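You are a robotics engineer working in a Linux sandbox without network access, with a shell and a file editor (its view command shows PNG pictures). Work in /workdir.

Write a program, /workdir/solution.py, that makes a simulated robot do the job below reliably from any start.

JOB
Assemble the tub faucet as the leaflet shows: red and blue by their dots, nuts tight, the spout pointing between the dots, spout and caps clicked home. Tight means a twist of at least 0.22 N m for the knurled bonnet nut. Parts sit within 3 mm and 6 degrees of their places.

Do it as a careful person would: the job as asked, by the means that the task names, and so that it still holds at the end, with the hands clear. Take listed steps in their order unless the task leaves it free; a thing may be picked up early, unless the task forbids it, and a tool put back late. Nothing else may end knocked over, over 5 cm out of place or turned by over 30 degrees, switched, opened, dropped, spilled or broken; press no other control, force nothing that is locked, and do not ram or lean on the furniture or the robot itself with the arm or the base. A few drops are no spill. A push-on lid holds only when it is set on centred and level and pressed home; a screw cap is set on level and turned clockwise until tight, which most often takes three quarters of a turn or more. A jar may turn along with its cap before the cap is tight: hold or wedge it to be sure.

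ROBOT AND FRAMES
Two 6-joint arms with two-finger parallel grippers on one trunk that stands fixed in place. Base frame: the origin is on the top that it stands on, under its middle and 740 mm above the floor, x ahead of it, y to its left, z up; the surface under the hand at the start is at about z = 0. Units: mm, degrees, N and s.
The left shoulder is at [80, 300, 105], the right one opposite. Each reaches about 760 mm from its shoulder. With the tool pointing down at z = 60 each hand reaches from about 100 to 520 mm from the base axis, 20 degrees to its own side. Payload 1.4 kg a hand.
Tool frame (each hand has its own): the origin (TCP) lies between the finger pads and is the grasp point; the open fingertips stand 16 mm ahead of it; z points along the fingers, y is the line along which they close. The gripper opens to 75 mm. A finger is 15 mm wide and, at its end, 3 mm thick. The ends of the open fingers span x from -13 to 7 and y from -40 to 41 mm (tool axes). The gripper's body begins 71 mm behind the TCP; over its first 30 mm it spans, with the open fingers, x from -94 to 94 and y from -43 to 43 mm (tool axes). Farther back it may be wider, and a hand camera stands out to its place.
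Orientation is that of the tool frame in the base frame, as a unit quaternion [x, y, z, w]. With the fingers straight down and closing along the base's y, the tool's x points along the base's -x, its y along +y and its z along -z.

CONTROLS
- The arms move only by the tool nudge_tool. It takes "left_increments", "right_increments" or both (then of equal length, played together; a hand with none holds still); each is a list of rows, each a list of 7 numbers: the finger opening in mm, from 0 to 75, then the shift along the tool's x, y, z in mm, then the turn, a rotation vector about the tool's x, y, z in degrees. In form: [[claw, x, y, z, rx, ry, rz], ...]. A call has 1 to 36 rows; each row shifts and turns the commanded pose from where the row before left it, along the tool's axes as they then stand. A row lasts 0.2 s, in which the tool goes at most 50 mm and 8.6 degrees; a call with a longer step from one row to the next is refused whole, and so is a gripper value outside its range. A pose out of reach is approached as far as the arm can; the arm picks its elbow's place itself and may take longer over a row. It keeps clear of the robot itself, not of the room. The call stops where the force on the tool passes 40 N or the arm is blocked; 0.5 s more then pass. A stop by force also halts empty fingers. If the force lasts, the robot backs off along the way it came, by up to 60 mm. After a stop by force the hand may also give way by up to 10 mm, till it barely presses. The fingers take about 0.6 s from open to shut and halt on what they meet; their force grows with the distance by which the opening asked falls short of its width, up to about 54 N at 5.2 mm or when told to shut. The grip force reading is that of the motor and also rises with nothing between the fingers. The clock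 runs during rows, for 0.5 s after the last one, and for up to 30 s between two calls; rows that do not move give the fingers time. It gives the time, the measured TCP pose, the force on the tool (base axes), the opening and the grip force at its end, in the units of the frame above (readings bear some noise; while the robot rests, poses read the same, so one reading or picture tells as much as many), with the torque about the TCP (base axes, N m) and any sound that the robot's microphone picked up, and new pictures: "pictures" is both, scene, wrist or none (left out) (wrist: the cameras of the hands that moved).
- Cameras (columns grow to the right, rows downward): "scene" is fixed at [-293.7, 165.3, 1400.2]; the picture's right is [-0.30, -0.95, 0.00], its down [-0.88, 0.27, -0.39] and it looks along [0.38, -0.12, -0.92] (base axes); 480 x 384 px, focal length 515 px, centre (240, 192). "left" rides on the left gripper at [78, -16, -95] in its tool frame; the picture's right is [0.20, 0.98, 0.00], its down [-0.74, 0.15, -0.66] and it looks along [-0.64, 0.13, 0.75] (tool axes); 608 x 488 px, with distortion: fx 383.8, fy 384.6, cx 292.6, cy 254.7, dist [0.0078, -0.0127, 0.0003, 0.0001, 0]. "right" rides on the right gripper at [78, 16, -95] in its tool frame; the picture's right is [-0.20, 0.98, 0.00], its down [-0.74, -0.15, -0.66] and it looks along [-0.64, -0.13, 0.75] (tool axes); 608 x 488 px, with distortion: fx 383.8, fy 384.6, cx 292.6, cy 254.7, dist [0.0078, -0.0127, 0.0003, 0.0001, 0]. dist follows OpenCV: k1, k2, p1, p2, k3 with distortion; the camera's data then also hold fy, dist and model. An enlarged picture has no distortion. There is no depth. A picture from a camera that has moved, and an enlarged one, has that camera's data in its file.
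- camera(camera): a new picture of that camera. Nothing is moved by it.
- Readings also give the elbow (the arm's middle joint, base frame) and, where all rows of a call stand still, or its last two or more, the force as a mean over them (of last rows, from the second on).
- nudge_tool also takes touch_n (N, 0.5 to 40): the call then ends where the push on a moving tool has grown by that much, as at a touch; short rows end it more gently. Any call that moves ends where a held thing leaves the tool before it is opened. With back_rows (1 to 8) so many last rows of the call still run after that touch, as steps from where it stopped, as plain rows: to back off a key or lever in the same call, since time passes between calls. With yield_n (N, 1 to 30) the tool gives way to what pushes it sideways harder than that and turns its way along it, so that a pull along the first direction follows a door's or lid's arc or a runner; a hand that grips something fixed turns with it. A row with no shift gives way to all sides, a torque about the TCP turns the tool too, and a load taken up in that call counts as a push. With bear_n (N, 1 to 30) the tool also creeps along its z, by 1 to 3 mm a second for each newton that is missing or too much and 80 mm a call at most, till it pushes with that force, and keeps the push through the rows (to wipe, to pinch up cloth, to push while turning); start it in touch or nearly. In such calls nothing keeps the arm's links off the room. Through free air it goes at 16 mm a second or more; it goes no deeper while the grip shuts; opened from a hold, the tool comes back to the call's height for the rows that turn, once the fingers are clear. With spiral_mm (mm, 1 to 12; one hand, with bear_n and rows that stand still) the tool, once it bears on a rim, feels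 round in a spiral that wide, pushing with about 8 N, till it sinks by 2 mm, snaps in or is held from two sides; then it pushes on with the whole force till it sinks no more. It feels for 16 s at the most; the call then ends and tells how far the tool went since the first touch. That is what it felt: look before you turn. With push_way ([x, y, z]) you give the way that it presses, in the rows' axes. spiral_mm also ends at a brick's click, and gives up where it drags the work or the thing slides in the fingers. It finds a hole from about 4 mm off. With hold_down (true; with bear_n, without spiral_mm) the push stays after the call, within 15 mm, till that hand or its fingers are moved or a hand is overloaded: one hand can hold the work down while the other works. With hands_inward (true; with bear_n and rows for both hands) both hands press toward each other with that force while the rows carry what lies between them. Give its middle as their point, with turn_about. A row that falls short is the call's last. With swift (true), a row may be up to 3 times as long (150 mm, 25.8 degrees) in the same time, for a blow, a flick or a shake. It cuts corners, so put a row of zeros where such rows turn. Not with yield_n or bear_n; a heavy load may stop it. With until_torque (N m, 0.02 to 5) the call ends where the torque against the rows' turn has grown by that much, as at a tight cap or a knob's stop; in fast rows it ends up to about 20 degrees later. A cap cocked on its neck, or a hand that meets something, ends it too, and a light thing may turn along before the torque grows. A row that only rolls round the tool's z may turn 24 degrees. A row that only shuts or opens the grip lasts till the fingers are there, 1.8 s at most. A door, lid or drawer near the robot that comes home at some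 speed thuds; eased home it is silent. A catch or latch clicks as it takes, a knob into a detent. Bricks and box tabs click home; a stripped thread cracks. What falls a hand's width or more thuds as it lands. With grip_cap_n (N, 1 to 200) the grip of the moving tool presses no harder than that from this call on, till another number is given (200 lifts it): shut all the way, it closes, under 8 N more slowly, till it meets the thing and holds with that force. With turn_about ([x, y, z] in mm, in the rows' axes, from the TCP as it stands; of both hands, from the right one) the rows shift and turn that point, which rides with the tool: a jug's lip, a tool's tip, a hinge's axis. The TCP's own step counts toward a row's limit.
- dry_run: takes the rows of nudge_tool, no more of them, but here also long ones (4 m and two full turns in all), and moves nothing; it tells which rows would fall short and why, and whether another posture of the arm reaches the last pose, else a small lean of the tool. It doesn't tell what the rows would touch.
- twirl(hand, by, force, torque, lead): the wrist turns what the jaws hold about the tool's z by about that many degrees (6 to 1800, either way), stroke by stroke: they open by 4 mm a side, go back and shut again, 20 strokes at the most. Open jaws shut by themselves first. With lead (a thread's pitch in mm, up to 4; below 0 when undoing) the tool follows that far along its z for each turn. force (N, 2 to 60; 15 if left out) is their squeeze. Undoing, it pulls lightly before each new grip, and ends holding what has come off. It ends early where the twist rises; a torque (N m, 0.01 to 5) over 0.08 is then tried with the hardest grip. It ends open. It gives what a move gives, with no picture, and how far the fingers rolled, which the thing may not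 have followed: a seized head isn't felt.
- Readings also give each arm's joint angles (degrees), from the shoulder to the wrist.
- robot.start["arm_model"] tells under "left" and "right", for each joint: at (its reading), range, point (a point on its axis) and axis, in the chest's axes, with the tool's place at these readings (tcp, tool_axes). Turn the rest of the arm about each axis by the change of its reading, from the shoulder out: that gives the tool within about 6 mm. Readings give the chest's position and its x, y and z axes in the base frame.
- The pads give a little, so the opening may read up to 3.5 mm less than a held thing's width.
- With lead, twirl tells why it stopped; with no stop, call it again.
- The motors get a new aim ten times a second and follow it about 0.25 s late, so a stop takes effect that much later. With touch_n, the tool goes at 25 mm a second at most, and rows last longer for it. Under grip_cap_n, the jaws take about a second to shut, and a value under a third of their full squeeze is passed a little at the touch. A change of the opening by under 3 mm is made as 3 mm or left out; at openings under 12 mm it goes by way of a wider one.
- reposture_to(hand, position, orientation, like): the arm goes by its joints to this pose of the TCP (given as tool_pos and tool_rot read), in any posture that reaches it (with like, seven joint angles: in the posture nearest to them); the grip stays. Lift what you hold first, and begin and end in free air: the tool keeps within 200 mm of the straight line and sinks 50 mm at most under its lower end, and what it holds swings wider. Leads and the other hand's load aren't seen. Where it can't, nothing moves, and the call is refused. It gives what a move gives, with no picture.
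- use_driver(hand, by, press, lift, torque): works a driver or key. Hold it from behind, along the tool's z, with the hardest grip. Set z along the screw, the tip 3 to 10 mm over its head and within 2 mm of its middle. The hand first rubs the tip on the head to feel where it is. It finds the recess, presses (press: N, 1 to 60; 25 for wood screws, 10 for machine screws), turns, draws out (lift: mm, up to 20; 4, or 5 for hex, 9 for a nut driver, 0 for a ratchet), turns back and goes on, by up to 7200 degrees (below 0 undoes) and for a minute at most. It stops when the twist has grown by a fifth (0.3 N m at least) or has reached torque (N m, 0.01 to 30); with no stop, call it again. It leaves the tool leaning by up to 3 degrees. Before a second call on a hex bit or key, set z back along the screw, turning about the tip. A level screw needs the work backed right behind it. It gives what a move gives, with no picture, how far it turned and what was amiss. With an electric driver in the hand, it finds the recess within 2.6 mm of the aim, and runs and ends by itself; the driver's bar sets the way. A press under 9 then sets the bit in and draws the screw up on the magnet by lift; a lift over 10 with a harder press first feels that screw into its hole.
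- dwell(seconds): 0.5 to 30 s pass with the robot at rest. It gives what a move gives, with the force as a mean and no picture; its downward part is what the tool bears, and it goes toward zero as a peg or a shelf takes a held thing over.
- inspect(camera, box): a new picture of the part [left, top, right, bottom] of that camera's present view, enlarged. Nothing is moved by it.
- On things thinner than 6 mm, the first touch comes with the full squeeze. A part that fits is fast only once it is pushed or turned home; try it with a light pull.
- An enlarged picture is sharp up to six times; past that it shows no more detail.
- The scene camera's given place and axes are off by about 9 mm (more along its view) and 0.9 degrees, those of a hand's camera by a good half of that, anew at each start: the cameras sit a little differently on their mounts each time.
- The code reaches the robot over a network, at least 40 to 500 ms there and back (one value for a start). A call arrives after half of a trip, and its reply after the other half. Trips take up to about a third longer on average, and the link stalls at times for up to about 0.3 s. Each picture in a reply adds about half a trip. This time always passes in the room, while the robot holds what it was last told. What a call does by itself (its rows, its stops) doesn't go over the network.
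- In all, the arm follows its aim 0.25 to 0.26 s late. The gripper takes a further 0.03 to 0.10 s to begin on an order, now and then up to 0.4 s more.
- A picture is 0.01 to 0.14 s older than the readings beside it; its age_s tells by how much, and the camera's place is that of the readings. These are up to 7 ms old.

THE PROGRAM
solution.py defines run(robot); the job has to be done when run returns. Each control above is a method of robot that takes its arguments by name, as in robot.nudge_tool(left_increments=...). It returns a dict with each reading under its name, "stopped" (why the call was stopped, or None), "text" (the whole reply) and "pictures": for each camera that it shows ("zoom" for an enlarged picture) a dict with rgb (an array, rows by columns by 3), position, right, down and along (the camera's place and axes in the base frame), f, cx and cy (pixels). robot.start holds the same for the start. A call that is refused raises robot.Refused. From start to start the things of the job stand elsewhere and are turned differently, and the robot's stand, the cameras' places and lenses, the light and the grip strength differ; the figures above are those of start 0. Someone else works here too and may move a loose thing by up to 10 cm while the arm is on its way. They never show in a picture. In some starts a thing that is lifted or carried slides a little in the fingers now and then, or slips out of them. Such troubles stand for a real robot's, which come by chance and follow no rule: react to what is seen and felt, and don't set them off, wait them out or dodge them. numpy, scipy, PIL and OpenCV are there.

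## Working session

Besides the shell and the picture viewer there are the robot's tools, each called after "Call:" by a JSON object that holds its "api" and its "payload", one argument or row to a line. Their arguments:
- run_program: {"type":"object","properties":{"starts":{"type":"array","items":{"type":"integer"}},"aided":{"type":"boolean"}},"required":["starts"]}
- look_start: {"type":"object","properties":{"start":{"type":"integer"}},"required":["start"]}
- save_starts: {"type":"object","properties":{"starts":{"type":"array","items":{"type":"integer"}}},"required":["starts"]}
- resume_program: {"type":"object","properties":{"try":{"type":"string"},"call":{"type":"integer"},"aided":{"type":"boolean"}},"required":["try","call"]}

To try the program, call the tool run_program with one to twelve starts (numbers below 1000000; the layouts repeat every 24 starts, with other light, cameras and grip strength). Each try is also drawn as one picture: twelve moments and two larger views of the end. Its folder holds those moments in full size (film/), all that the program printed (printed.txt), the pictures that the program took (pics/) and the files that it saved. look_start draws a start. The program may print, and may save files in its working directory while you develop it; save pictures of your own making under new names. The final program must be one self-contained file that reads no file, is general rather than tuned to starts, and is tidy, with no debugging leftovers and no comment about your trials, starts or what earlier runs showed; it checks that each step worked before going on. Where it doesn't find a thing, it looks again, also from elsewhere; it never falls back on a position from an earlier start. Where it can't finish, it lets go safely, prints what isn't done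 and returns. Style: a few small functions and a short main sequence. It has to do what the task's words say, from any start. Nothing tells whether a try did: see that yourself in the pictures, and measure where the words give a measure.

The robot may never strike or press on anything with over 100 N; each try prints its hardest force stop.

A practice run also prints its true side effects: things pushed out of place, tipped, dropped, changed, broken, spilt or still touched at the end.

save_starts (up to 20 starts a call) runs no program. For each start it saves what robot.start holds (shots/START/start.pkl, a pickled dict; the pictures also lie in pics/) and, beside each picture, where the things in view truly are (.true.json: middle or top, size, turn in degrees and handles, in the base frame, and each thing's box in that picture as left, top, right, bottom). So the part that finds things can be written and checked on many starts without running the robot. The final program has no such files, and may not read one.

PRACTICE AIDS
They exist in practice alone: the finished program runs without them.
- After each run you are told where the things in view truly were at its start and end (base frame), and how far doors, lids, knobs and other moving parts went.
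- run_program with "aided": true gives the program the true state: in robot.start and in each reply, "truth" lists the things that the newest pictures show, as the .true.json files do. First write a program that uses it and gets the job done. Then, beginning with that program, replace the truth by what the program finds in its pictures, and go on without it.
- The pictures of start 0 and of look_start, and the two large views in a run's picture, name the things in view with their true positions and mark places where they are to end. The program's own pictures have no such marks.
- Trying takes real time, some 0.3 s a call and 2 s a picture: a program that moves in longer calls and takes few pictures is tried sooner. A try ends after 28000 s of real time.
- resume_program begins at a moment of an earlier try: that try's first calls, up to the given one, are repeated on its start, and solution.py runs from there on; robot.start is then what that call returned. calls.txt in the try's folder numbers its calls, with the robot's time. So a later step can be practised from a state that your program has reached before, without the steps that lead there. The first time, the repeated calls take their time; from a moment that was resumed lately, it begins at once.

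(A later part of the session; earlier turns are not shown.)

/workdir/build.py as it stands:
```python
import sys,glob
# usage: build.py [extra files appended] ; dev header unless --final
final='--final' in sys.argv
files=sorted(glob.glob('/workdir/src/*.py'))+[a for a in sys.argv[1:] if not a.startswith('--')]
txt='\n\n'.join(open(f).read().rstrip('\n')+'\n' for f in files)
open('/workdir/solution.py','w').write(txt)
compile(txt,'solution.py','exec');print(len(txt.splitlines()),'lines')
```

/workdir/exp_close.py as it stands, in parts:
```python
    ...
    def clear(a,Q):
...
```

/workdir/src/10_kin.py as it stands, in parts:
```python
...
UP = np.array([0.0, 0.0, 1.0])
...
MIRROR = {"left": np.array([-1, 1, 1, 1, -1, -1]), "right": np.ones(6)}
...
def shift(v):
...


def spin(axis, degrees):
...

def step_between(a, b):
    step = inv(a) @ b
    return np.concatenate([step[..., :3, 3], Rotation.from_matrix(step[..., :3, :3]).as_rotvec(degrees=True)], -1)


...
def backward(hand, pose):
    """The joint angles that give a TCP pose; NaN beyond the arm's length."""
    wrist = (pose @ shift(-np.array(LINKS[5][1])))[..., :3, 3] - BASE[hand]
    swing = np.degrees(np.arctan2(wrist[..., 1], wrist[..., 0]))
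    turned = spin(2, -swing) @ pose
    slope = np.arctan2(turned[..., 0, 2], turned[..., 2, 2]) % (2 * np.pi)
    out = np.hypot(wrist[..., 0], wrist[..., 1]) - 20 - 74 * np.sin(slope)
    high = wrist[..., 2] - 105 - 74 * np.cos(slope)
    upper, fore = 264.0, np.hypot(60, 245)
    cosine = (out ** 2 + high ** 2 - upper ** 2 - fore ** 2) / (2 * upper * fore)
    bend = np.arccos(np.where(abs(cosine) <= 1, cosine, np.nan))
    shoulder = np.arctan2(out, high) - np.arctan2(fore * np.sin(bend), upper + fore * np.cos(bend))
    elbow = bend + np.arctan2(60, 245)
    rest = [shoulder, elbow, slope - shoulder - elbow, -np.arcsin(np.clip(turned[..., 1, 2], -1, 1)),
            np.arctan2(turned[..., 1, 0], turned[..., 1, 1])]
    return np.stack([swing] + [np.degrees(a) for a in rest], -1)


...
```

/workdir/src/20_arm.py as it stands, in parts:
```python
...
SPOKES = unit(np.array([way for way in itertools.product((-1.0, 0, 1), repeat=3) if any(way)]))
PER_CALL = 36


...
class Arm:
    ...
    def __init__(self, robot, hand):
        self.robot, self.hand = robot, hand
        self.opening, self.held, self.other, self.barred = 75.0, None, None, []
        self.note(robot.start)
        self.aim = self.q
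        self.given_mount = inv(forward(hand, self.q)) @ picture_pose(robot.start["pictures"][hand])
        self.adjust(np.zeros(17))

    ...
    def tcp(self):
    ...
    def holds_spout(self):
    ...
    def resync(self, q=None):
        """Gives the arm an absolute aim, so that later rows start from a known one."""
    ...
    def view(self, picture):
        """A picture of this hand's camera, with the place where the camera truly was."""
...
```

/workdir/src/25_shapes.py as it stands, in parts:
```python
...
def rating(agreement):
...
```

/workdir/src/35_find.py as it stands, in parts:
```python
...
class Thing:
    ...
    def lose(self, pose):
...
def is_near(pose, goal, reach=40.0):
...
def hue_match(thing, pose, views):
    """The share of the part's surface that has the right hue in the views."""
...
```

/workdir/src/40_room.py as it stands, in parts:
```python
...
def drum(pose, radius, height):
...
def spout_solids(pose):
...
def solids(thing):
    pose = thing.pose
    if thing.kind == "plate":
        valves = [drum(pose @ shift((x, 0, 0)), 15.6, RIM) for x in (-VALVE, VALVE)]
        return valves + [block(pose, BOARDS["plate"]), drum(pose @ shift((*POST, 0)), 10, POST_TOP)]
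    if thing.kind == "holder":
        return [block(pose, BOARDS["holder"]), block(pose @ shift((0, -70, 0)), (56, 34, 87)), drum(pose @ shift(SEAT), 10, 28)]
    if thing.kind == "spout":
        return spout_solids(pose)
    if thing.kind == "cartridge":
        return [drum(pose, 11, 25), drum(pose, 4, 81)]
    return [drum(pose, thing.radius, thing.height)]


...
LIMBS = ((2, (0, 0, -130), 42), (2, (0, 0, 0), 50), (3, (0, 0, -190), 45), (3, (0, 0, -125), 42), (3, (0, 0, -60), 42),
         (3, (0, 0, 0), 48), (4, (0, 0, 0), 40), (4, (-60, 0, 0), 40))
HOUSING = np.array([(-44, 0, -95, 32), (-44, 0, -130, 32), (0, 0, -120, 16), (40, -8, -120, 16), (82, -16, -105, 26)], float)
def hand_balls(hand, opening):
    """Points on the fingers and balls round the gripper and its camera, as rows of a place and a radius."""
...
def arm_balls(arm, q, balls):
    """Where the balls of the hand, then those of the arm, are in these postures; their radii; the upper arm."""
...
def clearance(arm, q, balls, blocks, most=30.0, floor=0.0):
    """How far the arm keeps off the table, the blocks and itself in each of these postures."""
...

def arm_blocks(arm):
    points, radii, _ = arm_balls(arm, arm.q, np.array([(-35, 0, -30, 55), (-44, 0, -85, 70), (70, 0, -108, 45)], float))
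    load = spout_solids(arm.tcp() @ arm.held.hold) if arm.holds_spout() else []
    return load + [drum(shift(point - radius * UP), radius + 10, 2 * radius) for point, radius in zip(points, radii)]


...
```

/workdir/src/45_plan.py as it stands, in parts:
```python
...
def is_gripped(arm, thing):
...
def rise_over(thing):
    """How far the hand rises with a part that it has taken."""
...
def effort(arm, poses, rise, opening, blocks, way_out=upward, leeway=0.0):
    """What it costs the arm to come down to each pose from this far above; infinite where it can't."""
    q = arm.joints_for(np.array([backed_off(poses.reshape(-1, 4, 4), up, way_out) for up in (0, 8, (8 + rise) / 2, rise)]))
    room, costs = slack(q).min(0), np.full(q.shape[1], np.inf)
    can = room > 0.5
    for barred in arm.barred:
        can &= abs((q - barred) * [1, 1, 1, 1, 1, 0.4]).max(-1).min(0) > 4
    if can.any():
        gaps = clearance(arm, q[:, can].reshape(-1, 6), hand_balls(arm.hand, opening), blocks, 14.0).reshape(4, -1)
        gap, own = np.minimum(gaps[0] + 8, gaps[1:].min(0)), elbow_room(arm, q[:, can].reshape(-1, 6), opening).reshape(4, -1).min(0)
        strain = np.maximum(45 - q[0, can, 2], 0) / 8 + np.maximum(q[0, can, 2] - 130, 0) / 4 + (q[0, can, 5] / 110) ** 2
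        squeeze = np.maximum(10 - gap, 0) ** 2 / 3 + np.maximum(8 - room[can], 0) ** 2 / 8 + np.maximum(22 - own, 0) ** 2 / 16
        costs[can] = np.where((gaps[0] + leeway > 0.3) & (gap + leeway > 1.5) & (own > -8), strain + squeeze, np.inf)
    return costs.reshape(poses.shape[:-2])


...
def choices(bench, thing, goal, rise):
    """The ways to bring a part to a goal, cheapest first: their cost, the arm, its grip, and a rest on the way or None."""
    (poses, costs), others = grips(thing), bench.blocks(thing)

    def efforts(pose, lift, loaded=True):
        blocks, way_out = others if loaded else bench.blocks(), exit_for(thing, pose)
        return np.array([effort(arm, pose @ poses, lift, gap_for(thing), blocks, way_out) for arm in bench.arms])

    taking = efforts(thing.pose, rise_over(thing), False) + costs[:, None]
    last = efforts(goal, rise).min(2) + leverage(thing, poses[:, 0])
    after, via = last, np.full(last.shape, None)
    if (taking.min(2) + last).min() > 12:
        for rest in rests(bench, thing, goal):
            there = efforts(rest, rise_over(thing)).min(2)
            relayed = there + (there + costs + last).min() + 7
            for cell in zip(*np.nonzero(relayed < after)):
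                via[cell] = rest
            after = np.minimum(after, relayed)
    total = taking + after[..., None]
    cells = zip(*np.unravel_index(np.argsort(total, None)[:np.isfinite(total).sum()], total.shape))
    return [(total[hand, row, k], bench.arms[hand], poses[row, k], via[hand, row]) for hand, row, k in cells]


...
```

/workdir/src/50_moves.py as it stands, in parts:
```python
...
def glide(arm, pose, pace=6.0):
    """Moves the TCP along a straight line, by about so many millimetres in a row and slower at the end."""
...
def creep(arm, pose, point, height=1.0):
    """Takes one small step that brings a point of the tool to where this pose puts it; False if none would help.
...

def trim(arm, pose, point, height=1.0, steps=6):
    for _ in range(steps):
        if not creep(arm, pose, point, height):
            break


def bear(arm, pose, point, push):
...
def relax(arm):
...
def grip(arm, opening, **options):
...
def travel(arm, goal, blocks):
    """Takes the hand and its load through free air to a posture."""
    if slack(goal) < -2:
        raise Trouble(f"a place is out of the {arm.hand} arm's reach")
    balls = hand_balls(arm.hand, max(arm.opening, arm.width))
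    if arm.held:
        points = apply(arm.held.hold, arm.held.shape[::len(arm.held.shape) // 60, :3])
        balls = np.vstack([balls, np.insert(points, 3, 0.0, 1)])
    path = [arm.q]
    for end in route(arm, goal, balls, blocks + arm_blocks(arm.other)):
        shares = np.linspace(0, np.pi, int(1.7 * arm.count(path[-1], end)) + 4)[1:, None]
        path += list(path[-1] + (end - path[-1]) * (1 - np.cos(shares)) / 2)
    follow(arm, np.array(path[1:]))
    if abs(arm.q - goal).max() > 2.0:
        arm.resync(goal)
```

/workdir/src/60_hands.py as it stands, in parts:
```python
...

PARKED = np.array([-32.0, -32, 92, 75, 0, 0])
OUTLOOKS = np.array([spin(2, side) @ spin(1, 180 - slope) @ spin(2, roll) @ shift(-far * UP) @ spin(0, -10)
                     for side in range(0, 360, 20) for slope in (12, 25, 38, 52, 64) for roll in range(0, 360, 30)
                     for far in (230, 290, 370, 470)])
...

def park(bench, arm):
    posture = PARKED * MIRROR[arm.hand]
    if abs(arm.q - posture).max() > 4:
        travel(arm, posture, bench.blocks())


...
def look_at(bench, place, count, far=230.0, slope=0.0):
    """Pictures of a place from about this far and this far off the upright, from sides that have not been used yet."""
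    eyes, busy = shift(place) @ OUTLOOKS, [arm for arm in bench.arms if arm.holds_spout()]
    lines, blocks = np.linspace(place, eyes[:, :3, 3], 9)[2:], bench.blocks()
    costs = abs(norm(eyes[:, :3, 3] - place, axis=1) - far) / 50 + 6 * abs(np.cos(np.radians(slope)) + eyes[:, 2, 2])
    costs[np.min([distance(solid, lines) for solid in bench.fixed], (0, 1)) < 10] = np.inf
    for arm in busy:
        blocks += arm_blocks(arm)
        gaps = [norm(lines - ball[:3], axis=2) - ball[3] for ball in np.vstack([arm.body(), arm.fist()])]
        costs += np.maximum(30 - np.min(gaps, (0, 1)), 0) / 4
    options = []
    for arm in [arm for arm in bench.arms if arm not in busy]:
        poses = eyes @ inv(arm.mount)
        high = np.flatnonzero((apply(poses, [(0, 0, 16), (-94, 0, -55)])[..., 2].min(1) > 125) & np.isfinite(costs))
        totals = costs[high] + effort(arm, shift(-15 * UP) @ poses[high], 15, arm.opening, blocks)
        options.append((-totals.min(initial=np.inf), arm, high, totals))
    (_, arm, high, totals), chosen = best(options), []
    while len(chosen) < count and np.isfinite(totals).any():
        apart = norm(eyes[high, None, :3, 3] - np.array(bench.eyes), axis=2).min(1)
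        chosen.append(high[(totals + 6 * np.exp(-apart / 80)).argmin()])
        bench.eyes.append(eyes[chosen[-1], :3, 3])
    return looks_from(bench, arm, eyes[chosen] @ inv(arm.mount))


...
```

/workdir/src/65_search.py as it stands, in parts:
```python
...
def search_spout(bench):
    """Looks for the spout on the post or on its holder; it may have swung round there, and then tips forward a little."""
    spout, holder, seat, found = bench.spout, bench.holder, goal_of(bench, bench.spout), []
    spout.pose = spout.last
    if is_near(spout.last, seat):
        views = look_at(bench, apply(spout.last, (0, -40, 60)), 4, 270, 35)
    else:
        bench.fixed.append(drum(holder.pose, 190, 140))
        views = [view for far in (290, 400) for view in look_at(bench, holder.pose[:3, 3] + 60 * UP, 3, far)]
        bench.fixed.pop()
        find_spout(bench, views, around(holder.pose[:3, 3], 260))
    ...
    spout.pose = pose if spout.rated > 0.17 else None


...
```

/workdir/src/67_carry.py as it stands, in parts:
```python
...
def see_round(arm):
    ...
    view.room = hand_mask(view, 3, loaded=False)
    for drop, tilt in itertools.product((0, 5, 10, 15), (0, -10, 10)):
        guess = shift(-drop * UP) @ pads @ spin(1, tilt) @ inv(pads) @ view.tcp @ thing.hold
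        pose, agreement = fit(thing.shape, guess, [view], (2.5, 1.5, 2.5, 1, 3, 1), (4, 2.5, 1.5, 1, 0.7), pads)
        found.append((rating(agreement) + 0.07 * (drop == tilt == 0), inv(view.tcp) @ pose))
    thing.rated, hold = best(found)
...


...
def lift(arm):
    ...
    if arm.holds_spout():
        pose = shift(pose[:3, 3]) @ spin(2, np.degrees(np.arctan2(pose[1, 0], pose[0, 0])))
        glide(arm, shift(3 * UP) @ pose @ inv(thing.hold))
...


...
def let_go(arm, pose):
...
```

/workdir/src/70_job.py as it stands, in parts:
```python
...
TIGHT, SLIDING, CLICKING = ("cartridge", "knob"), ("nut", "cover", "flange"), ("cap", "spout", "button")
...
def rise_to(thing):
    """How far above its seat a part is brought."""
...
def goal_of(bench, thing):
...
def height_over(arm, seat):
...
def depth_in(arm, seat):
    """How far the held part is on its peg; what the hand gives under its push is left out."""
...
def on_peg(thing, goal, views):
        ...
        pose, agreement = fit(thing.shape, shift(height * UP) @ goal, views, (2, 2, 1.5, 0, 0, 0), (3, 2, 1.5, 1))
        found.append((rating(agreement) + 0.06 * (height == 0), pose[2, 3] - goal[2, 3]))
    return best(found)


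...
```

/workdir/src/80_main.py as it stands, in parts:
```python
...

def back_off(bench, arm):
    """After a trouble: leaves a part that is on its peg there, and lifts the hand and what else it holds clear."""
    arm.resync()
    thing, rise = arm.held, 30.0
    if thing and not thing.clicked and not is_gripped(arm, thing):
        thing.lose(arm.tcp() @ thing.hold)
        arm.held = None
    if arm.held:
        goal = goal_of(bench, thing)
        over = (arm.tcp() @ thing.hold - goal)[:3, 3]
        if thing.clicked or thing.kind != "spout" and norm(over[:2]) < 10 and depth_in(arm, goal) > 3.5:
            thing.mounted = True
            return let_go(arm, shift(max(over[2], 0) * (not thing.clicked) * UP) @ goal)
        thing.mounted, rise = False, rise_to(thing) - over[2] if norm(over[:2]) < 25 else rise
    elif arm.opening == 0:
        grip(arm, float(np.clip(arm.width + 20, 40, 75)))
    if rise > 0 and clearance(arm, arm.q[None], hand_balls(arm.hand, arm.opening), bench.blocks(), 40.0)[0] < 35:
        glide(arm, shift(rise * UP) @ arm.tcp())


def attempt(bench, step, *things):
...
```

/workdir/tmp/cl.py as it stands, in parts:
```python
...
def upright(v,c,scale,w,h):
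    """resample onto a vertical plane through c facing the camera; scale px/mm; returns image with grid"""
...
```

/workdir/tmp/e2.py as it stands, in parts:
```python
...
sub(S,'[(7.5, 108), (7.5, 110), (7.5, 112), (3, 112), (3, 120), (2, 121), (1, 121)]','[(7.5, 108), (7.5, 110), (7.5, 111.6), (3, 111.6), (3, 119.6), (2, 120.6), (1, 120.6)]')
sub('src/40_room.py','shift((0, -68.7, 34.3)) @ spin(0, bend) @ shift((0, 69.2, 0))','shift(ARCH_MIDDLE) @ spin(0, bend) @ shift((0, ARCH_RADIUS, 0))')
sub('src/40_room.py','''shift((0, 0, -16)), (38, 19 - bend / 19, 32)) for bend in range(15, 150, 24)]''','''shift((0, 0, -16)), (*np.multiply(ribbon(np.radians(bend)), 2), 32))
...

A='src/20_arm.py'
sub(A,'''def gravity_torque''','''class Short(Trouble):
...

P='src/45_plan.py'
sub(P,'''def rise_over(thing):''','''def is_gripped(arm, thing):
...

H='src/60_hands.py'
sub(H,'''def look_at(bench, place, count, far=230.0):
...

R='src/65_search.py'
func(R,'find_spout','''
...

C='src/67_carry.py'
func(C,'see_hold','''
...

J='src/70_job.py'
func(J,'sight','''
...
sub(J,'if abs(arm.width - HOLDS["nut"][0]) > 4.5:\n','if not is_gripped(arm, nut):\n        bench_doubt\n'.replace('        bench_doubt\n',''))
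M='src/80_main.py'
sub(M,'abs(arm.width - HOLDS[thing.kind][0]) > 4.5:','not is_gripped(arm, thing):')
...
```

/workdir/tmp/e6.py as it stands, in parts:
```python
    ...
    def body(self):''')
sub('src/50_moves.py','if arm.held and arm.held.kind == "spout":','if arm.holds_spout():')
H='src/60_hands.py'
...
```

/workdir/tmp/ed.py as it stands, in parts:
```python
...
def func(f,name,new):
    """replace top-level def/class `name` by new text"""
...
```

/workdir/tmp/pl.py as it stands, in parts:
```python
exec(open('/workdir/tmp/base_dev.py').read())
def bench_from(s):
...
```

```bash
cd /workdir && cp -r src tmp/src_ctx8 && python3 tmp/pl.py $(seq 0 23) > tmp/pl_before.txt 2>&1; cat > tmp/e1.py <<'E'
import sys;sys.path.insert(0,'/workdir/tmp');from ed import *
sub('src/10_kin.py','"""The joint angles that give a TCP pose; NaN beyond the arm\'s length."""','"""The joint angles that give a TCP pose; NaN well beyond the arm\'s length."""')
sub('src/10_kin.py','np.where(abs(cosine) <= 1, cosine, np.nan)','np.where(abs(cosine) < 1.08, np.clip(cosine, -1, 0.998), np.nan)')
# other arm
sub('src/60_hands.py','PARKED = np.array([-32.0, -32, 92, 75, 0, 0])\n','')
sub('src/20_arm.py','PER_CALL = 36\n','PARKED = np.array([-32.0, -32, 92, 75, 0, 0])\nPER_CALL = 36\n')
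sub('src/20_arm.py','        self.robot, self.hand = robot, hand\n','        self.robot, self.hand, self.parked = robot, hand, PARKED * MIRROR[hand]\n')
func('src/60_hands.py','park','''
def park(bench, arm):
    if abs(arm.q - arm.parked).max() > 4:
        travel(arm, arm.parked, bench.blocks())
''')
func('src/40_room.py','arm_blocks','''
def arm_blocks(arm, q):
    """What an arm in this posture puts in the other one's way."""
    points, radii, upper_arm = arm_balls(arm, q, np.array([(-35, 0, -30, 55), (-44, 0, -85, 70), (70, 0, -108, 45)], float))
    load = spout_solids(arm.tcp() @ arm.held.hold) if arm.holds_spout() else []
    return load + [(*upper_arm[:2], 45)] + [drum(shift(point - r * UP), r + 10, 2 * r) for point, r in zip(points, radii)]
''')
sub('src/40_room.py','(4, (-60, 0, 0), 40))','(4, (-60, 0, 0), 47))')
sub('src/50_moves.py','arm_blocks(arm.other))','arm_blocks(arm.other, arm.other.q))')
sub('src/60_hands.py','        blocks += arm_blocks(arm)\n','')
sub('src/45_plan.py','''    if can.any():
        gaps =''','''    if can.any():
        blocks = blocks + arm_blocks(arm.other, arm.other.q if arm.other.holds_spout() else arm.other.parked)
        gaps =''')
sub('src/45_plan.py','np.maximum(45 - q[0, can, 2], 0) / 8 +','np.maximum(45 - q[:, can, 2].min(0), 0) ** 2 / 50 +')
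sub('src/10_kin.py','def step_between(a, b):','''def upright(pose):
    return shift(pose[:3, 3]) @ spin(2, np.degrees(np.arctan2(pose[1, 0], pose[0, 0])))


def step_between(a, b):''')
sub('src/67_carry.py','pose = shift(pose[:3, 3]) @ spin(2, np.degrees(np.arctan2(pose[1, 0], pose[0, 0])))','pose = upright(pose)')
sub('src/45_plan.py','''    last = efforts(goal, rise)''','''    if thing.kind == "spout":
        taking[np.isinf(efforts(upright(thing.pose), rise_over(thing)))] = np.inf
    last = efforts(goal, rise)''')
func('src/50_moves.py','trim','''
def trim(arm, pose, point, height=1.0, steps=6):
    """Creeps to a pose; joints that still stick after that are relieved, or they might jump later."""
    if all(creep(arm, pose, point, height) for _ in range(steps)):
        relax(arm)
''')
sub('src/67_carry.py','''    for drop, tilt in itertools.product((0, 5, 10, 15), (0, -10, 10)):
        guess = shift(-drop * UP) @ pads @ spin(1, tilt) @ inv(pads) @ view.tcp @ thing.hold''','''    for drop, tilt, aside in itertools.product((0, 5, 10, 15), (0, -10, 10), (0, -6, 6, -12, 12)):
        guess = shift(-drop * UP) @ pads @ shift((aside, 0, 0)) @ spin(1, tilt) @ inv(pads) @ view.tcp @ thing.hold''')
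sub('src/67_carry.py','rating(agreement) + 0.07 * (drop == tilt == 0), inv(view.tcp)','rating(agreement) + 0.07 * (drop == tilt == aside == 0) - 0.03 * bool(aside), inv(view.tcp)')
sub('src/70_job.py','''        found.append((rating(agreement) + 0.06 * (height == 0), pose[2, 3] - goal[2, 3]))''','''        rated = rating(agreement) * min(hue_match(thing, pose, views) / 0.3, 1)
        found.append((rated + 0.06 * (height == 0), pose[2, 3] - goal[2, 3]))''')
sub('src/65_search.py','4, 270, 35)','4, 270, 50)')
func('src/80_main.py','back_off','''
def back_off(bench, arm):
    """After a trouble: leaves a part that is on its peg there, and lifts the hand and what else it holds clear."""
    arm.resync()
    thing = arm.held
    rise = 30.0 * (clearance(arm, arm.q[None], hand_balls(arm.hand, arm.width), bench.blocks(), 40.0)[0] < 35)
    if thing and not thing.clicked and not is_gripped(arm, thing):
        thing.lose(arm.tcp() @ thing.hold)
        arm.held = None
    if arm.held:
        goal, pose = goal_of(bench, thing), arm.tcp() @ thing.hold
        thing.mounted = thing.clicked or thing.kind not in CLICKING and is_near(pose, goal, 10) and depth_in(arm, goal) > 3.5
        if thing.mounted:
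            return let_go(arm, shift(max(height_over(arm, goal), 0) * (not thing.clicked) * UP) @ goal)
        rise = rise_to(thing) - height_over(arm, goal) if is_near(pose, goal, 25) else max(rise, 60 - pose[2, 3])
    elif arm.opening == 0:
        grip(arm, float(np.clip(arm.width + 20, 40, 75)))
    if rise > 0:
        glide(arm, shift(rise * UP) @ arm.tcp())
''')
E
python3 tmp/e1.py && python3 tmp/pl.py $(seq 0 23) > tmp/pl_after.txt 2>&1; cat tmp/pl_after.txt; echo; grep -h "^8:\|^23:\|^22:\|^5:\|^2:" tmp/pl_before.txt
```

```text
0: car l-10(4) car l-10(19) nut l8(0) nut r24(1) cov r8(0) cov r-32(4) kno r8(0) kno r-32(3) cap r8(0) cap r16(1) fla r8(0) spo l8(9)[y-2]>-108>r16(2)[y-2] but l24(3)  6
1: car l-20(5) car l0(0) nut r8(1) nut r32(3) cov r16(1) cov r32(3) kno r8(0) kno r-32(4) cap r-20(2) cap l16(1) fla r0(1) spo l8(9)[y-2]>108>r16(1)[y1] but l24(2)  4
2: car l-20(18) car l8(0) nut l8(0) nut r24(1) cov l52(7) cov l16(2) kno l8(0) kno r24(2) fla l16(2) spo l8(0)[y-2]  4
3: car l16(1) car l-20(4) nut r-32(4) nut r-32(4) cov r32(3) cov r16(1) kno l16(1) kno r8(1) cap r32(3) cap r8(0) fla r16(1) spo l16(1)[y-2] but r16(4)  3
4: car r24(2) car l8(0) nut r16(1) cov r16(1) cov r32(3) kno l32(4) kno l-10(1) cap r-10(1) cap r32(3) fla r8(0) spo l16(10)[y-2]>108>r24(2)[y1] but r42(4)  4
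5: car l68(15) car l32(3) nut l8(0) nut l8(0) cov l8(0) cov l24(1) kno l8(1) kno r-32(4) cap l32(3) cap l8(0) fla l0(0) spo l8(0)[y-2] but l-10(48)>l16(1)  10
6: car l8(0) car l24(1) nut l16(1) nut l16(1) cov l24(1) cov l16(1) kno r42(6) kno l-20(2) cap l16(1) cap l16(1) fla l24(6) spo l16(13)[y-2]>-108>l8(5)[y-0] but l-32(4)  3
7: car l0(0) car l8(0) nut l8(0) nut r24(1) cov l-10(3) cov r24(1) kno l8(0) kno l16(1) cap l8(0) cap l16(1) spo l16(1)[y-2] but l16(3)  3
8: car l68(23)>l8(0) car l24(1) nut l16(2) nut l8(0) cov l24(4) cov l16(1) kno l24(2) kno l-10(1) cap l16(1) cap l8(0) fla l8(0) spo FAIL but l24(1)  6
9: car l8(0) nut l16(1) nut r16(2) cov r42(4) cov r-32(5) kno l-20(2) kno r16(1) cap l16(1) cap l24(1) fla l0(0) spo l8(0)[y-2] but l16(1)  3
10: car l8(1) car l16(1) nut l16(1) nut r32(3) cov r42(5) cov l24(5) kno l24(2) kno l8(0) cap l16(1) cap l24(1) fla l0(0) spo l8(1)[y-2] but l-20(3)  3
11: car l16(1) car l24(1) nut r16(2) nut r16(1) cov r-20(2) cov r16(1) kno r16(1) kno r-20(4) cap r16(1) cap r16(1) fla r0(1) spo l16(2)[y-2] but l-32(5)  2
12: car l0(0) car l8(0) nut l8(0) cov l8(0) cov r24(2) kno l8(1) kno r24(2) fla r16(8)>l0(0) spo l16(1)[y-2]  3
13: car l0(0) car l42(4) nut l8(2) nut l16(1) cov l32(6) cov l16(1) kno l16(1) kno l8(0) cap l16(1) cap l8(0) fla l8(0) spo l24(2)[y-8] but l24(1)  2
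14: car l8(0) car l8(0) nut r16(1) nut r32(3) cov l8(0) cov l42(4) kno l16(1) kno r32(3) cap r16(1) cap r32(3) fla r16(1) spo l-20(7)[y1]  3
15: car l24(1) car l0(0) nut l24(2) nut r16(1) cov r24(1) cov r16(1) kno r-32(3) kno r16(1) cap r24(2) cap l16(1) fla r8(0) spo l16(2)[y-2] but l24(2)  3
16: car l0(0) car l16(1) nut l8(0) nut r24(2) cov l42(5) kno l42(5) kno l16(1) cap l24(1) cap l8(0) fla l0(0) spo l8(0)[y-2] but l24(2)  3
17: car l-20(4) car r16(1) nut r16(2) nut r8(0) cov r16(1) cov r8(0) kno r16(1) kno r8(1) cap r-20(2) cap r8(0) fla r0(0) spo l16(1)[y-2] but r24(1)  3
18: car l16(1) car r16(1) nut r-20(14) nut r8(0) cov l24(1) cov r16(1) kno r-20(2) kno r8(0) cap r-20(2) cap r8(0) fla r0(0) spo l42(6)[y-19] but r16(1)  4
19: car l8(0) car l8(0) nut l8(0) nut r24(1) cov l42(5) cov r24(1) kno l8(0) cap l16(1) fla r-20(9)>l0(0) spo l16(1)[y-2] but l16(1)  4
20: car l16(1) car r0(0) nut r-20(3) nut r8(0) cov r16(1) cov r32(3) kno r16(1) kno r16(1) cap r16(1) cap r8(0) fla r0(0) spo r52(11)[y-33] but r-32(7)  3
21: car l-10(1) car l0(0) nut r16(1) nut r-20(8)>l8(0) cov r16(1) cov r52(7) kno l24(1) kno r42(7) cap r8(1) fla r16(1) spo l8(10)[y-2]>-108>l8(3)[y-0] but l16(3)  5
22: car l16(1) car FAIL nut l16(1) nut l24(2) cov l32(3) cov l24(2) kno l16(1) kno r16(1) cap r32(3) cap r16(1) fla r16(1) spo l8(0)[y-2] but l-20(4)  10
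23: car l24(1) car l16(1) nut l24(1) nut l16(1) cov l24(1) cov l24(2) kno l24(1) kno l-20(2) cap l24(2) cap l16(1) fla l8(0) spo l88(31)[y-74]>-12>l16(1)[y-2] but l16(2)  2

2: car l-20(18) car l8(0) nut l8(0) nut r24(1) cov l52(7) cov l16(2) kno l8(0) kno r24(2) fla l16(1) spo l8(0)[y-2]  4
5: car l68(15) car l32(3) nut l8(0) nut l8(0) cov l8(0) cov l16(1) kno l8(1) kno r-32(4) cap l32(3) cap l8(0) fla l0(0) spo l8(0)[y-2] but l-10(48)>l16(1)  10
8: car l68(23)>l8(0) car l24(1) nut l16(2) nut l8(0) cov l16(4) cov l16(1) kno l24(2) kno l-10(1) cap l16(1) cap l8(0) fla l8(0) spo FAIL but l24(1)  5
22: car l16(1) car FAIL nut l16(1) nut l24(2) cov l32(3) cov l8(0) kno l16(1) kno r16(1) cap r32(3) cap r16(1) fla r16(1) spo l8(0)[y-2] but l-20(4)  9
23: car l24(1) car l16(1) nut l24(1) nut l16(1) cov l24(1) cov l24(2) kno l24(1) kno l-20(2) cap l24(2) cap l16(1) fla l8(0) spo l88(31)[y-74]>-12>l16(1)[y-2] but l16(2)  2
```

```bash
cd /workdir && python3 tmp/d7.py; python3 build.py dev.py; df -h /workdir | tail -1; free -m | head -2
```

```text
8 turn 62.436677200610156
  0 swing 3.1 88 -74 then []
  16 swing 3.1 88 -74 then [(30, 68, -50, -156), (75, 76, -50, -144)]
  31 swing 3.1 88 -74 then [(20, 52, -49, -156), (23, 60, -49, -156), (24, 52, -73, -144)]
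  47 swing inf 0 -1 then [(18, 42, -72, -144), (20, 42, -90, -144), (20, 52, -49, -156)]
  62 swing inf 0 -1 then [(18, 42, -72, -144), (20, 42, -90, -144), (20, 52, -49, -156)]
23 turn 44.79252929895525
  0 swing 0.0 88 -74 then [(31, 88, -74, -12), (32, 88, -92, -12), (35, 76, -106, -12)]
  11 swing 0.0 88 -92 then [(20, 68, -73, 60), (20, 68, -91, -12), (22, 76, -74, -12)]
  22 swing 0.0 88 -92 then [(17, 60, -73, 48), (18, 60, -91, 0), (19, 68, -50, 60)]
  34 swing 0.4 88 -74 then [(15, 52, -91, 24), (17, 60, -49, 48), (17, 60, -73, 48)]
  45 swing inf 0 -1 then [(17, 60, -49, 48), (17, 60, -73, 48), (19, 68, -50, 60)]
2052 lines
/dev/vda        252G  2.8G   79G   4% /
               total        used        free      shared  buff/cache   available
Mem:            3984         334        3164          13         711        3650
```

Call:
{"api": "run_program", "payload": {
  "starts": [39,40,41,42,43,44,45,80,46],
  "aided": true
}}

```text
start 39: the program ran to its end; ended at 1583 s after 802 calls; force stops 0; side effects: none; picture: runs/030_start39/film.png
truly, at the start (base frame, mm): faucet deck plate middle [314.0, 29.0, 43.0], turned 153.0 degrees; valve cartridge middle [461.0, 192.0, 41.0], turned -6.0 degrees; valve cover middle [517.0, -343.0, 21.0], turned 0.0 degrees; crystal knob middle [254.0, -354.0, 18.0], turned -9.0 degrees; valve cartridge middle [221.0, 199.0, 41.0], turned -155.0 degrees; valve cover middle [214.0, -518.0, 21.0], turned 23.0 degrees; crystal knob middle [431.0, -184.0, 18.0], turned 151.0 degrees; spout flange middle [324.0, -180.0, 6.0], turned -101.0 degrees; knurled bonnet nut middle [232.0, -215.0, 11.0], turned -84.0 degrees; index cap middle [266.0, -414.0, 7.0], turned -123.0 degrees; knurled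 bonnet nut middle [385.0, -327.0, 11.0], turned 50.0 degrees; index cap middle [259.0, -155.0, 7.0], turned -15.0 degrees; arched spout middle [291.0, 356.0, 80.0], turned -99.0 degrees; diverter button middle [365.0, 222.0, 9.0], turned -115.0 degrees; spout holder middle [291.0, 356.0, 44.0], turned -99.0 degrees; leaflet middle [640.0, -15.0, 133.0], turned -88.0 degrees
truly, at the end (base frame, mm): faucet deck plate middle [314.0, 30.0, 43.0], turned 153.0 degrees; valve cover middle [210.0, 82.0, 67.0], turned 69.0 degrees; crystal knob middle [212.0, 82.0, 105.0], turned 156.0 degrees; valve cover middle [415.0, -23.0, 67.0], turned 51.0 degrees; crystal knob middle [416.0, -23.0, 105.0], turned 148.0 degrees; spout flange middle [308.0, 19.0, 52.0], turned -68.0 degrees; index cap middle [416.0, -23.0, 130.0], turned 30.0 degrees; index cap middle [212.0, 82.0, 130.0], turned -6.0 degrees; arched spout middle [334.0, 70.0, 118.0], turned 153.0 degrees; diverter button middle [340.0, 81.0, 178.0], turned -118.0 degrees; spout holder middle [291.0, 356.0, 44.0], turned -99.0 degrees
The faucet is assembled.

start 40: the program ran to its end; ended at 1547 s after 796 calls; force stops 0; side effects: none; picture: runs/030_start40/film.png
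truly, at the start (base frame, mm): faucet deck plate middle [309.0, 224.0, 43.0], turned -89.0 degrees; valve cartridge middle [175.0, 126.0, 41.0], turned 155.0 degrees; valve cover middle [346.0, -59.0, 21.0], turned 34.0 degrees; crystal knob middle [247.0, -283.0, 18.0], turned 177.0 degrees; valve cartridge middle [508.0, 415.0, 41.0], turned 20.0 degrees; valve cover middle [444.0, -188.0, 21.0], turned 169.0 degrees; crystal knob middle [171.0, -162.0, 18.0], turned 160.0 degrees; spout flange middle [189.0, 54.0, 6.0], turned 118.0 degrees; knurled bonnet nut middle [178.0, -46.0, 11.0], turned -74.0 degrees; knurled bonnet nut middle [446.0, -103.0, 11.0], turned -109.0 degrees; arched spout middle [339.0, 571.0, 80.0], turned -93.0 degrees; diverter button middle [447.0, 304.0, 9.0], turned 145.0 degrees; leaflet middle [642.0, 196.0, 133.0], turned -91.0 degrees; spout holder middle [339.0, 571.0, 44.0], turned -93.0 degrees
truly, at the end (base frame, mm): faucet deck plate middle [308.0, 224.0, 43.0], turned -89.0 degrees; valve cover middle [310.0, 110.0, 67.0], turned 31.0 degrees; crystal knob middle [306.0, 339.0, 105.0], turned -128.0 degrees; valve cover middle [306.0, 338.0, 67.0], turned -88.0 degrees; crystal knob middle [311.0, 110.0, 105.0], turned -172.0 degrees; spout flange middle [320.0, 225.0, 52.0], turned -176.0 degrees; index cap middle [306.0, 339.0, 130.0], turned 10.0 degrees; index cap middle [311.0, 109.0, 130.0], turned 24.0 degrees; arched spout middle [262.0, 223.0, 117.0], turned -89.0 degrees; diverter button middle [249.0, 223.0, 177.0], turned 177.0 degrees; spout holder middle [339.0, 571.0, 44.0], turned -93.0 degrees
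The faucet is assembled.

start 41: the program ran to its end; ended at 1839 s after 814 calls; force stops 0; side effects: none; picture: runs/030_start41/film.png
truly, at the start (base frame, mm): faucet deck plate middle [250.0, -68.0, 43.0], turned 172.0 degrees; valve cartridge middle [208.0, 399.0, 41.0], turned -29.0 degrees; valve cover middle [477.0, -220.0, 21.0], turned -168.0 degrees; crystal knob middle [302.0, 69.0, 18.0], turned -127.0 degrees; valve cartridge middle [153.0, 152.0, 41.0], turned 84.0 degrees; valve cover middle [439.0, -329.0, 21.0], turned -174.0 degrees; crystal knob middle [258.0, -354.0, 18.0], turned 140.0 degrees; spout flange middle [413.0, -474.0, 6.0], turned -115.0 degrees; knurled bonnet nut middle [279.0, -223.0, 11.0], turned -117.0 degrees; index cap middle [175.0, -366.0, 7.0], turned 34.0 degrees; knurled bonnet nut middle [334.0, -444.0, 11.0], turned -108.0 degrees; index cap middle [348.0, -279.0, 7.0], turned -37.0 degrees; arched spout middle [360.0, 246.0, 80.0], turned -91.0 degrees; diverter button middle [142.0, 66.0, 9.0], turned -67.0 degrees; spout holder middle [360.0, 251.0, 44.0], turned -96.0 degrees; leaflet middle [645.0, 69.0, 133.0], turned -92.0 degrees
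truly, at the end (base frame, mm): faucet deck plate middle [250.0, -69.0, 43.0], turned 172.0 degrees; valve cover middle [135.0, -53.0, 67.0], turned -104.0 degrees; crystal knob middle [363.0, -85.0, 105.0], turned -147.0 degrees; valve cover middle [363.0, -84.0, 67.0], turned -83.0 degrees; crystal knob middle [136.0, -53.0, 105.0], turned 120.0 degrees; spout flange middle [248.0, -80.0, 52.0], turned -27.0 degrees; index cap middle [364.0, -85.0, 130.0], turned 13.0 degrees; index cap middle [136.0, -53.0, 130.0], turned 40.0 degrees; arched spout middle [254.0, -23.0, 118.0], turned 174.0 degrees; spout holder middle [360.0, 251.0, 44.0], turned -95.0 degrees
a look is left out: a move fell short
The faucet is assembled.

start 42: the program ran to its end; ended at 2325 s after 1357 calls; force stops 0; side effects: none; picture: runs/030_start42/film.png
truly, at the start (base frame, mm): faucet deck plate middle [333.0, -104.0, 43.0], turned -91.0 degrees; valve cartridge middle [470.0, 88.0, 41.0], turned -19.0 degrees; valve cover middle [225.0, -214.0, 21.0], turned -75.0 degrees; crystal knob middle [258.0, -331.0, 18.0], turned 102.0 degrees; valve cover middle [549.0, -433.0, 21.0], turned -144.0 degrees; crystal knob middle [158.0, -39.0, 18.0], turned 19.0 degrees; spout flange middle [457.0, -339.0, 6.0], turned 44.0 degrees; knurled bonnet nut middle [155.0, -319.0, 11.0], turned -80.0 degrees; knurled bonnet nut middle [378.0, -368.0, 11.0], turned -68.0 degrees; index cap middle [318.0, -344.0, 7.0], turned -153.0 degrees; arched spout middle [472.0, 245.0, 80.0], turned -89.0 degrees; diverter button middle [221.0, 9.0, 9.0], turned 151.0 degrees; spout holder middle [472.0, 245.0, 44.0], turned -89.0 degrees; leaflet middle [637.0, -128.0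, 133.0], turned -93.0 degrees
truly, at the end (base frame, mm): faucet deck plate middle [333.0, -104.0, 43.0], turned -91.0 degrees; valve cover middle [331.0, -220.0, 67.0], turned -70.0 degrees; crystal knob middle [334.0, 11.0, 105.0], turned 70.0 degrees; valve cartridge middle [332.0, -219.0, 90.0], turned -143.0 degrees; valve cover middle [333.0, 12.0, 67.0], turned -78.0 degrees; crystal knob middle [154.0, -100.0, 22.0], turned 150.0 degrees; spout flange middle [457.0, -339.0, 6.0], turned 44.0 degrees; index cap middle [170.0, -452.0, 7.0], turned 11.0 degrees; index cap middle [318.0, -344.0, 7.0], turned -153.0 degrees; arched spout middle [472.0, 245.0, 80.0], turned -89.0 degrees; diverter button middle [221.0, 9.0, 9.0], turned 151.0 degrees; spout holder middle [472.0, 245.0, 44.0], turned -89.0 degrees
Not done: put the blue knob on, put the red cap on, put the blue cap on, put the flange on, put the spout on, put the button on

start 43: the program ran to its end; ended at 3069 s after 1187 calls; force stops 0; side effects: none; picture: runs/030_start43/film.png
truly, at the start (base frame, mm): faucet deck plate middle [318.0, 190.0, 43.0], turned -90.0 degrees; valve cartridge middle [463.0, 306.0, 41.0], turned 146.0 degrees; valve cover middle [262.0, -282.0, 21.0], turned -163.0 degrees; valve cartridge middle [169.0, 464.0, 41.0], turned -105.0 degrees; valve cover middle [432.0, -318.0, 21.0], turned -11.0 degrees; crystal knob middle [217.0, 38.0, 18.0], turned -8.0 degrees; spout flange middle [567.0, -134.0, 6.0], turned -85.0 degrees; knurled bonnet nut middle [175.0, -55.0, 11.0], turned -82.0 degrees; index cap middle [186.0, -183.0, 7.0], turned 97.0 degrees; knurled bonnet nut middle [382.0, -244.0, 11.0], turned -106.0 degrees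; index cap middle [418.0, -38.0, 7.0], turned 136.0 degrees; arched spout middle [409.0, 510.0, 80.0], turned -86.0 degrees; diverter button middle [436.0, 228.0, 9.0], turned -173.0 degrees; spout holder middle [409.0, 510.0, 44.0], turned -86.0 degrees; leaflet middle [646.0, 154.0, 133.0], turned -92.0 degrees
truly, at the end (base frame, mm): faucet deck plate middle [318.0, 190.0, 43.0], turned -90.0 degrees; valve cover middle [318.0, 76.0, 67.0], turned 130.0 degrees; crystal knob middle [317.0, 305.0, 105.0], turned -79.0 degrees; valve cover middle [317.0, 305.0, 67.0], turned 139.0 degrees; crystal knob middle [318.0, 75.0, 105.0], turned -37.0 degrees; spout flange middle [331.0, 190.0, 52.0], turned -54.0 degrees; index cap middle [318.0, 305.0, 130.0], turned 175.0 degrees; index cap middle [318.0, 75.0, 130.0], turned 117.0 degrees; arched spout middle [273.0, 188.0, 118.0], turned -88.0 degrees; spout holder middle [409.0, 510.0, 44.0], turned -86.0 degrees
Not done: put the button on

start 44: the program ran to its end; ended at 1507 s after 775 calls; force stops 0; side effects: none; picture: runs/030_start44/film.png
truly, at the start (base frame, mm): faucet deck plate middle [336.0, -165.0, 43.0], turned -96.0 degrees; valve cartridge middle [372.0, 258.0, 41.0], turned -165.0 degrees; valve cover middle [476.0, -359.0, 21.0], turned 126.0 degrees; crystal knob middle [317.0, -577.0, 18.0], turned -86.0 degrees; valve cartridge middle [103.0, -141.0, 41.0], turned 10.0 degrees; valve cover middle [606.0, -512.0, 21.0], turned 14.0 degrees; crystal knob middle [350.0, -697.0, 18.0], turned 48.0 degrees; spout flange middle [345.0, -425.0, 6.0], turned 156.0 degrees; knurled bonnet nut middle [180.0, -334.0, 11.0], turned -107.0 degrees; index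 cap middle [143.0, -607.0, 7.0], turned -111.0 degrees; knurled bonnet nut middle [389.0, -568.0, 11.0], turned 176.0 degrees; index cap middle [362.0, -513.0, 7.0], turned 36.0 degrees; arched spout middle [372.0, 130.0, 80.0], turned -90.0 degrees; diverter button middle [224.0, -196.0, 9.0], turned -19.0 degrees; spout holder middle [373.0, 130.0, 44.0], turned -90.0 degrees
truly, at the end (base frame, mm): faucet deck plate middle [336.0, -165.0, 43.0], turned -96.0 degrees; valve cover middle [325.0, -279.0, 67.0], turned 137.0 degrees; crystal knob middle [325.0, -279.0, 105.0], turned -37.0 degrees; valve cover middle [348.0, -50.0, 67.0], turned 77.0 degrees; crystal knob middle [347.0, -51.0, 105.0], turned 135.0 degrees; spout flange middle [348.0, -166.0, 52.0], turned 169.0 degrees; index cap middle [347.0, -51.0, 130.0], turned -2.0 degrees; index cap middle [325.0, -280.0, 130.0], turned 73.0 degrees; arched spout middle [291.0, -162.0, 118.0], turned -94.0 degrees; diverter button middle [279.0, -161.0, 178.0], turned 5.0 degrees; spout holder middle [372.0, 129.0, 44.0], turned -90.0 degrees
The faucet is assembled.

start 45: the program ran to its end; ended at 1987 s after 889 calls; force stops 0; side effects: none; picture: runs/030_start45/film.png
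truly, at the start (base frame, mm): faucet deck plate middle [293.0, 101.0, 43.0], turned 53.0 degrees; valve cover middle [526.0, -157.0, 21.0], turned -38.0 degrees; valve cover middle [549.0, -299.0, 21.0], turned 119.0 degrees; crystal knob middle [431.0, -345.0, 18.0], turned 55.0 degrees; spout flange middle [408.0, -189.0, 6.0], turned -104.0 degrees; knurled bonnet nut middle [320.0, -185.0, 11.0], turned -31.0 degrees; knurled bonnet nut middle [206.0, -322.0, 11.0], turned -69.0 degrees; index cap middle [458.0, -110.0, 7.0], turned -92.0 degrees; arched spout middle [386.0, 466.0, 80.0], turned -100.0 degrees; diverter button middle [470.0, 216.0, 9.0], turned 166.0 degrees; spout holder middle [387.0, 466.0, 44.0], turned -100.0 degrees; leaflet middle [627.0, 208.0, 133.0], turned -93.0 degrees
truly, at the end (base frame, mm): faucet deck plate middle [292.0, 101.0, 43.0], turned 53.0 degrees; crystal knob middle [361.0, 193.0, 105.0], turned -142.0 degrees; arched spout middle [328.0, 73.0, 118.0], turned 52.0 degrees; diverter button middle [338.0, 65.0, 178.0], turned 88.0 degrees; spout holder middle [387.0, 466.0, 44.0], turned -100.0 degrees
The faucet is assembled.

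start 80: the program ran to its end; ended at 2048 s after 919 calls; force stops 0; side effects: none; picture: runs/030_start80/film.png
truly, at the start (base frame, mm): faucet deck plate middle [291.0, 324.0, 43.0], turned 38.0 degrees; valve cartridge middle [776.0, 401.0, 41.0], turned -63.0 degrees; valve cover middle [573.0, 220.0, 21.0], turned 163.0 degrees; crystal knob middle [276.0, -193.0, 18.0], turned 84.0 degrees; valve cartridge middle [545.0, 146.0, 41.0], turned 79.0 degrees; valve cover middle [390.0, 126.0, 21.0], turned 3.0 degrees; crystal knob middle [117.0, 133.0, 18.0], turned 151.0 degrees; spout flange middle [364.0, -46.0, 6.0], turned -172.0 degrees; knurled bonnet nut middle [199.0, 35.0, 11.0], turned -151.0 degrees; knurled bonnet nut middle [181.0, -137.0, 11.0], turned -138.0 degrees; arched spout middle [645.0, 482.0, 80.0], turned -140.0 degrees; diverter button middle [613.0, 300.0, 9.0], turned -30.0 degrees; spout holder middle [645.0, 482.0, 44.0], turned -140.0 degrees; leaflet middle [693.0, -12.0, 133.0], turned -135.0 degrees
truly, at the end (base frame, mm): faucet deck plate middle [291.0, 324.0, 43.0], turned 38.0 degrees; valve cover middle [200.0, 253.0, 67.0], turned -172.0 degrees; crystal knob middle [381.0, 394.0, 105.0], turned 157.0 degrees; valve cover middle [381.0, 394.0, 67.0], turned 40.0 degrees; crystal knob middle [200.0, 253.0, 105.0], turned 164.0 degrees; spout flange middle [282.0, 333.0, 52.0], turned -111.0 degrees; index cap middle [200.0, 253.0, 130.0], turned -88.0 degrees; index cap middle [381.0, 394.0, 130.0], turned 172.0 degrees; arched spout middle [319.0, 288.0, 118.0], turned 39.0 degrees; diverter button middle [327.0, 278.0, 178.0], turned -26.0 degrees
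a look is left out: a move fell short
The faucet is assembled.

start 46: the program ran to its end; ended at 3529 s after 1867 calls; force stops 0; side effects: none; picture: runs/030_start46/film.png
truly, at the start (base frame, mm): faucet deck plate middle [295.0, 95.0, 43.0], turned 177.0 degrees; valve cartridge middle [316.0, 263.0, 41.0], turned -94.0 degrees; valve cover middle [402.0, -163.0, 21.0], turned -140.0 degrees; crystal knob middle [217.0, -100.0, 18.0], turned -92.0 degrees; valve cartridge middle [172.0, 413.0, 11.0], turned -74.0 degrees; valve cover middle [76.0, -143.0, 21.0], turned 40.0 degrees; crystal knob middle [514.0, -147.0, 18.0], turned 24.0 degrees; spout flange middle [525.0, -356.0, 6.0], turned -27.0 degrees; knurled bonnet nut middle [370.0, -82.0, 11.0], turned 36.0 degrees; index cap middle [320.0, -282.0, 7.0], turned -53.0 degrees; knurled bonnet nut middle [236.0, -211.0, 11.0], turned -118.0 degrees; index cap middle [444.0, -93.0, 7.0], turned -100.0 degrees; arched spout middle [307.0, 418.0, 80.0], turned -79.0 degrees; diverter button middle [192.0, 279.0, 9.0], turned 25.0 degrees; spout holder middle [307.0, 418.0, 44.0], turned -79.0 degrees; leaflet middle [620.0, 112.0, 133.0], turned -89.0 degrees
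truly, at the end (base frame, mm): faucet deck plate middle [295.0, 95.0, 43.0], turned 177.0 degrees; valve cover middle [180.0, 102.0, 67.0], turned -96.0 degrees; crystal knob middle [180.0, 102.0, 105.0], turned -83.0 degrees; valve cover middle [408.0, 89.0, 67.0], turned 96.0 degrees; crystal knob middle [410.0, 89.0, 105.0], turned 69.0 degrees; spout flange middle [294.0, 83.0, 52.0], turned 14.0 degrees; index cap middle [409.0, 89.0, 130.0], turned -93.0 degrees; index cap middle [180.0, 102.0, 130.0], turned -42.0 degrees; arched spout middle [298.0, 141.0, 118.0], turned 176.0 degrees; diverter button middle [250.0, -118.0, 8.0], turned -156.0 degrees; spout holder middle [307.0, 419.0, 44.0], turned -79.0 degrees
a look is left out: the right arm finds no free way
Not done: put the button on
```

```bash
cd /workdir; for s in 39 40 41 42 43 44 45 80 46; do echo "== $s"; grep -h "##\|STEP" runs/030_start$s/log.txt | grep -B1 "##" | grep -v "^--\|retire\|assembled" | cut -c1-120 | uniq -c; grep "leant" runs/030_start$s/log.txt | cut -c1-200 | head -5; done
```

```text
== 39
      1 STEP put_on_red_knob
      1 ## trouble: a place is out of the right arm's reach
== 40
      1 STEP put_on_red_nut
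      1 ## trouble: the red nut is no longer where it was
      1 STEP put_on_blue_cover
      1 ## trouble: a move was stopped (stopped in row 6 (left hand): the held thing left the tool; the commanded pose is now th
== 41
      1 STEP put_on_red_nut
      1 ## trouble: a move was stopped (stopped in row 6 (right hand): the held thing left the tool; the commanded pose is now t
      1 STEP put_on_red_cover
      1 ## trouble: a move was stopped (stopped in row 9 (right hand): the held thing left the tool; the commanded pose is now t
      1 STEP put_on_spout
      1 ## a look is left out: a move fell short
== 42
      1 STEP put_on_red_knob
      1 ## trouble: the red knob is not seen on its seat
      1 STEP put_on_blue_knob
      1 ## trouble: a move was stopped (stopped in row 7 (right hand): the held thing left the tool; the commanded pose is now t
      1 ## trouble: a move was stopped (stopped in row 8 (right hand): the held thing left the tool; the commanded pose is now t
      5 ## trouble: the blue knob does not go onto its peg
      1 ## Not done: put the blue knob on, put the red cap on, put the blue cap on, put the flange on, put the spout on, put the
== 43
      1 STEP put_on_button
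      3 ## trouble: the button is no longer where it was
      1 ## trouble: the button is not to be found
      1 ## trouble: the button is no longer where it was
      1 ## trouble: the button is not to be found
      1 ## trouble: the button is no longer where it was
      1 ## Not done: put the button on
== 44
== 45
      1 STEP put_on_red_knob
      1 ## trouble: the fingers do not get round the red knob
== 80
      1 STEP put_on_blue_cover
      1 ## trouble: the blue cover is not seen on its seat
      1 STEP put_on_spout
      1 ## a look is left out: a move fell short
== 46
      1 STEP put_on_blue_cartridge
      2 ## trouble: no hand can bring the blue cartridge to its place
      1 STEP put_on_blue_nut
      1 ## trouble: a move was stopped (stopped in row 9 (left hand): the held thing left the tool; the commanded pose is now th
      2 ## trouble: a move fell short
      1 STEP put_on_flange
      1 ## trouble: a move was stopped (stopped in row 17 (right hand): the held thing left the tool; the commanded pose is now 
      1 STEP put_on_spout
      1 ## trouble: the spout does not go home
      1 ## a look is left out: the right arm finds no free way
      1 ## trouble: the spout does not go home
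      1 STEP put_on_button
      1 ## trouble: a move was stopped (stopped in row 10 (left hand): the held thing left the tool; the commanded pose is now t
      2 ## trouble: the button does not go home
      4 ## trouble: the button does not go onto its peg
      1 ## Not done: put the button on
```

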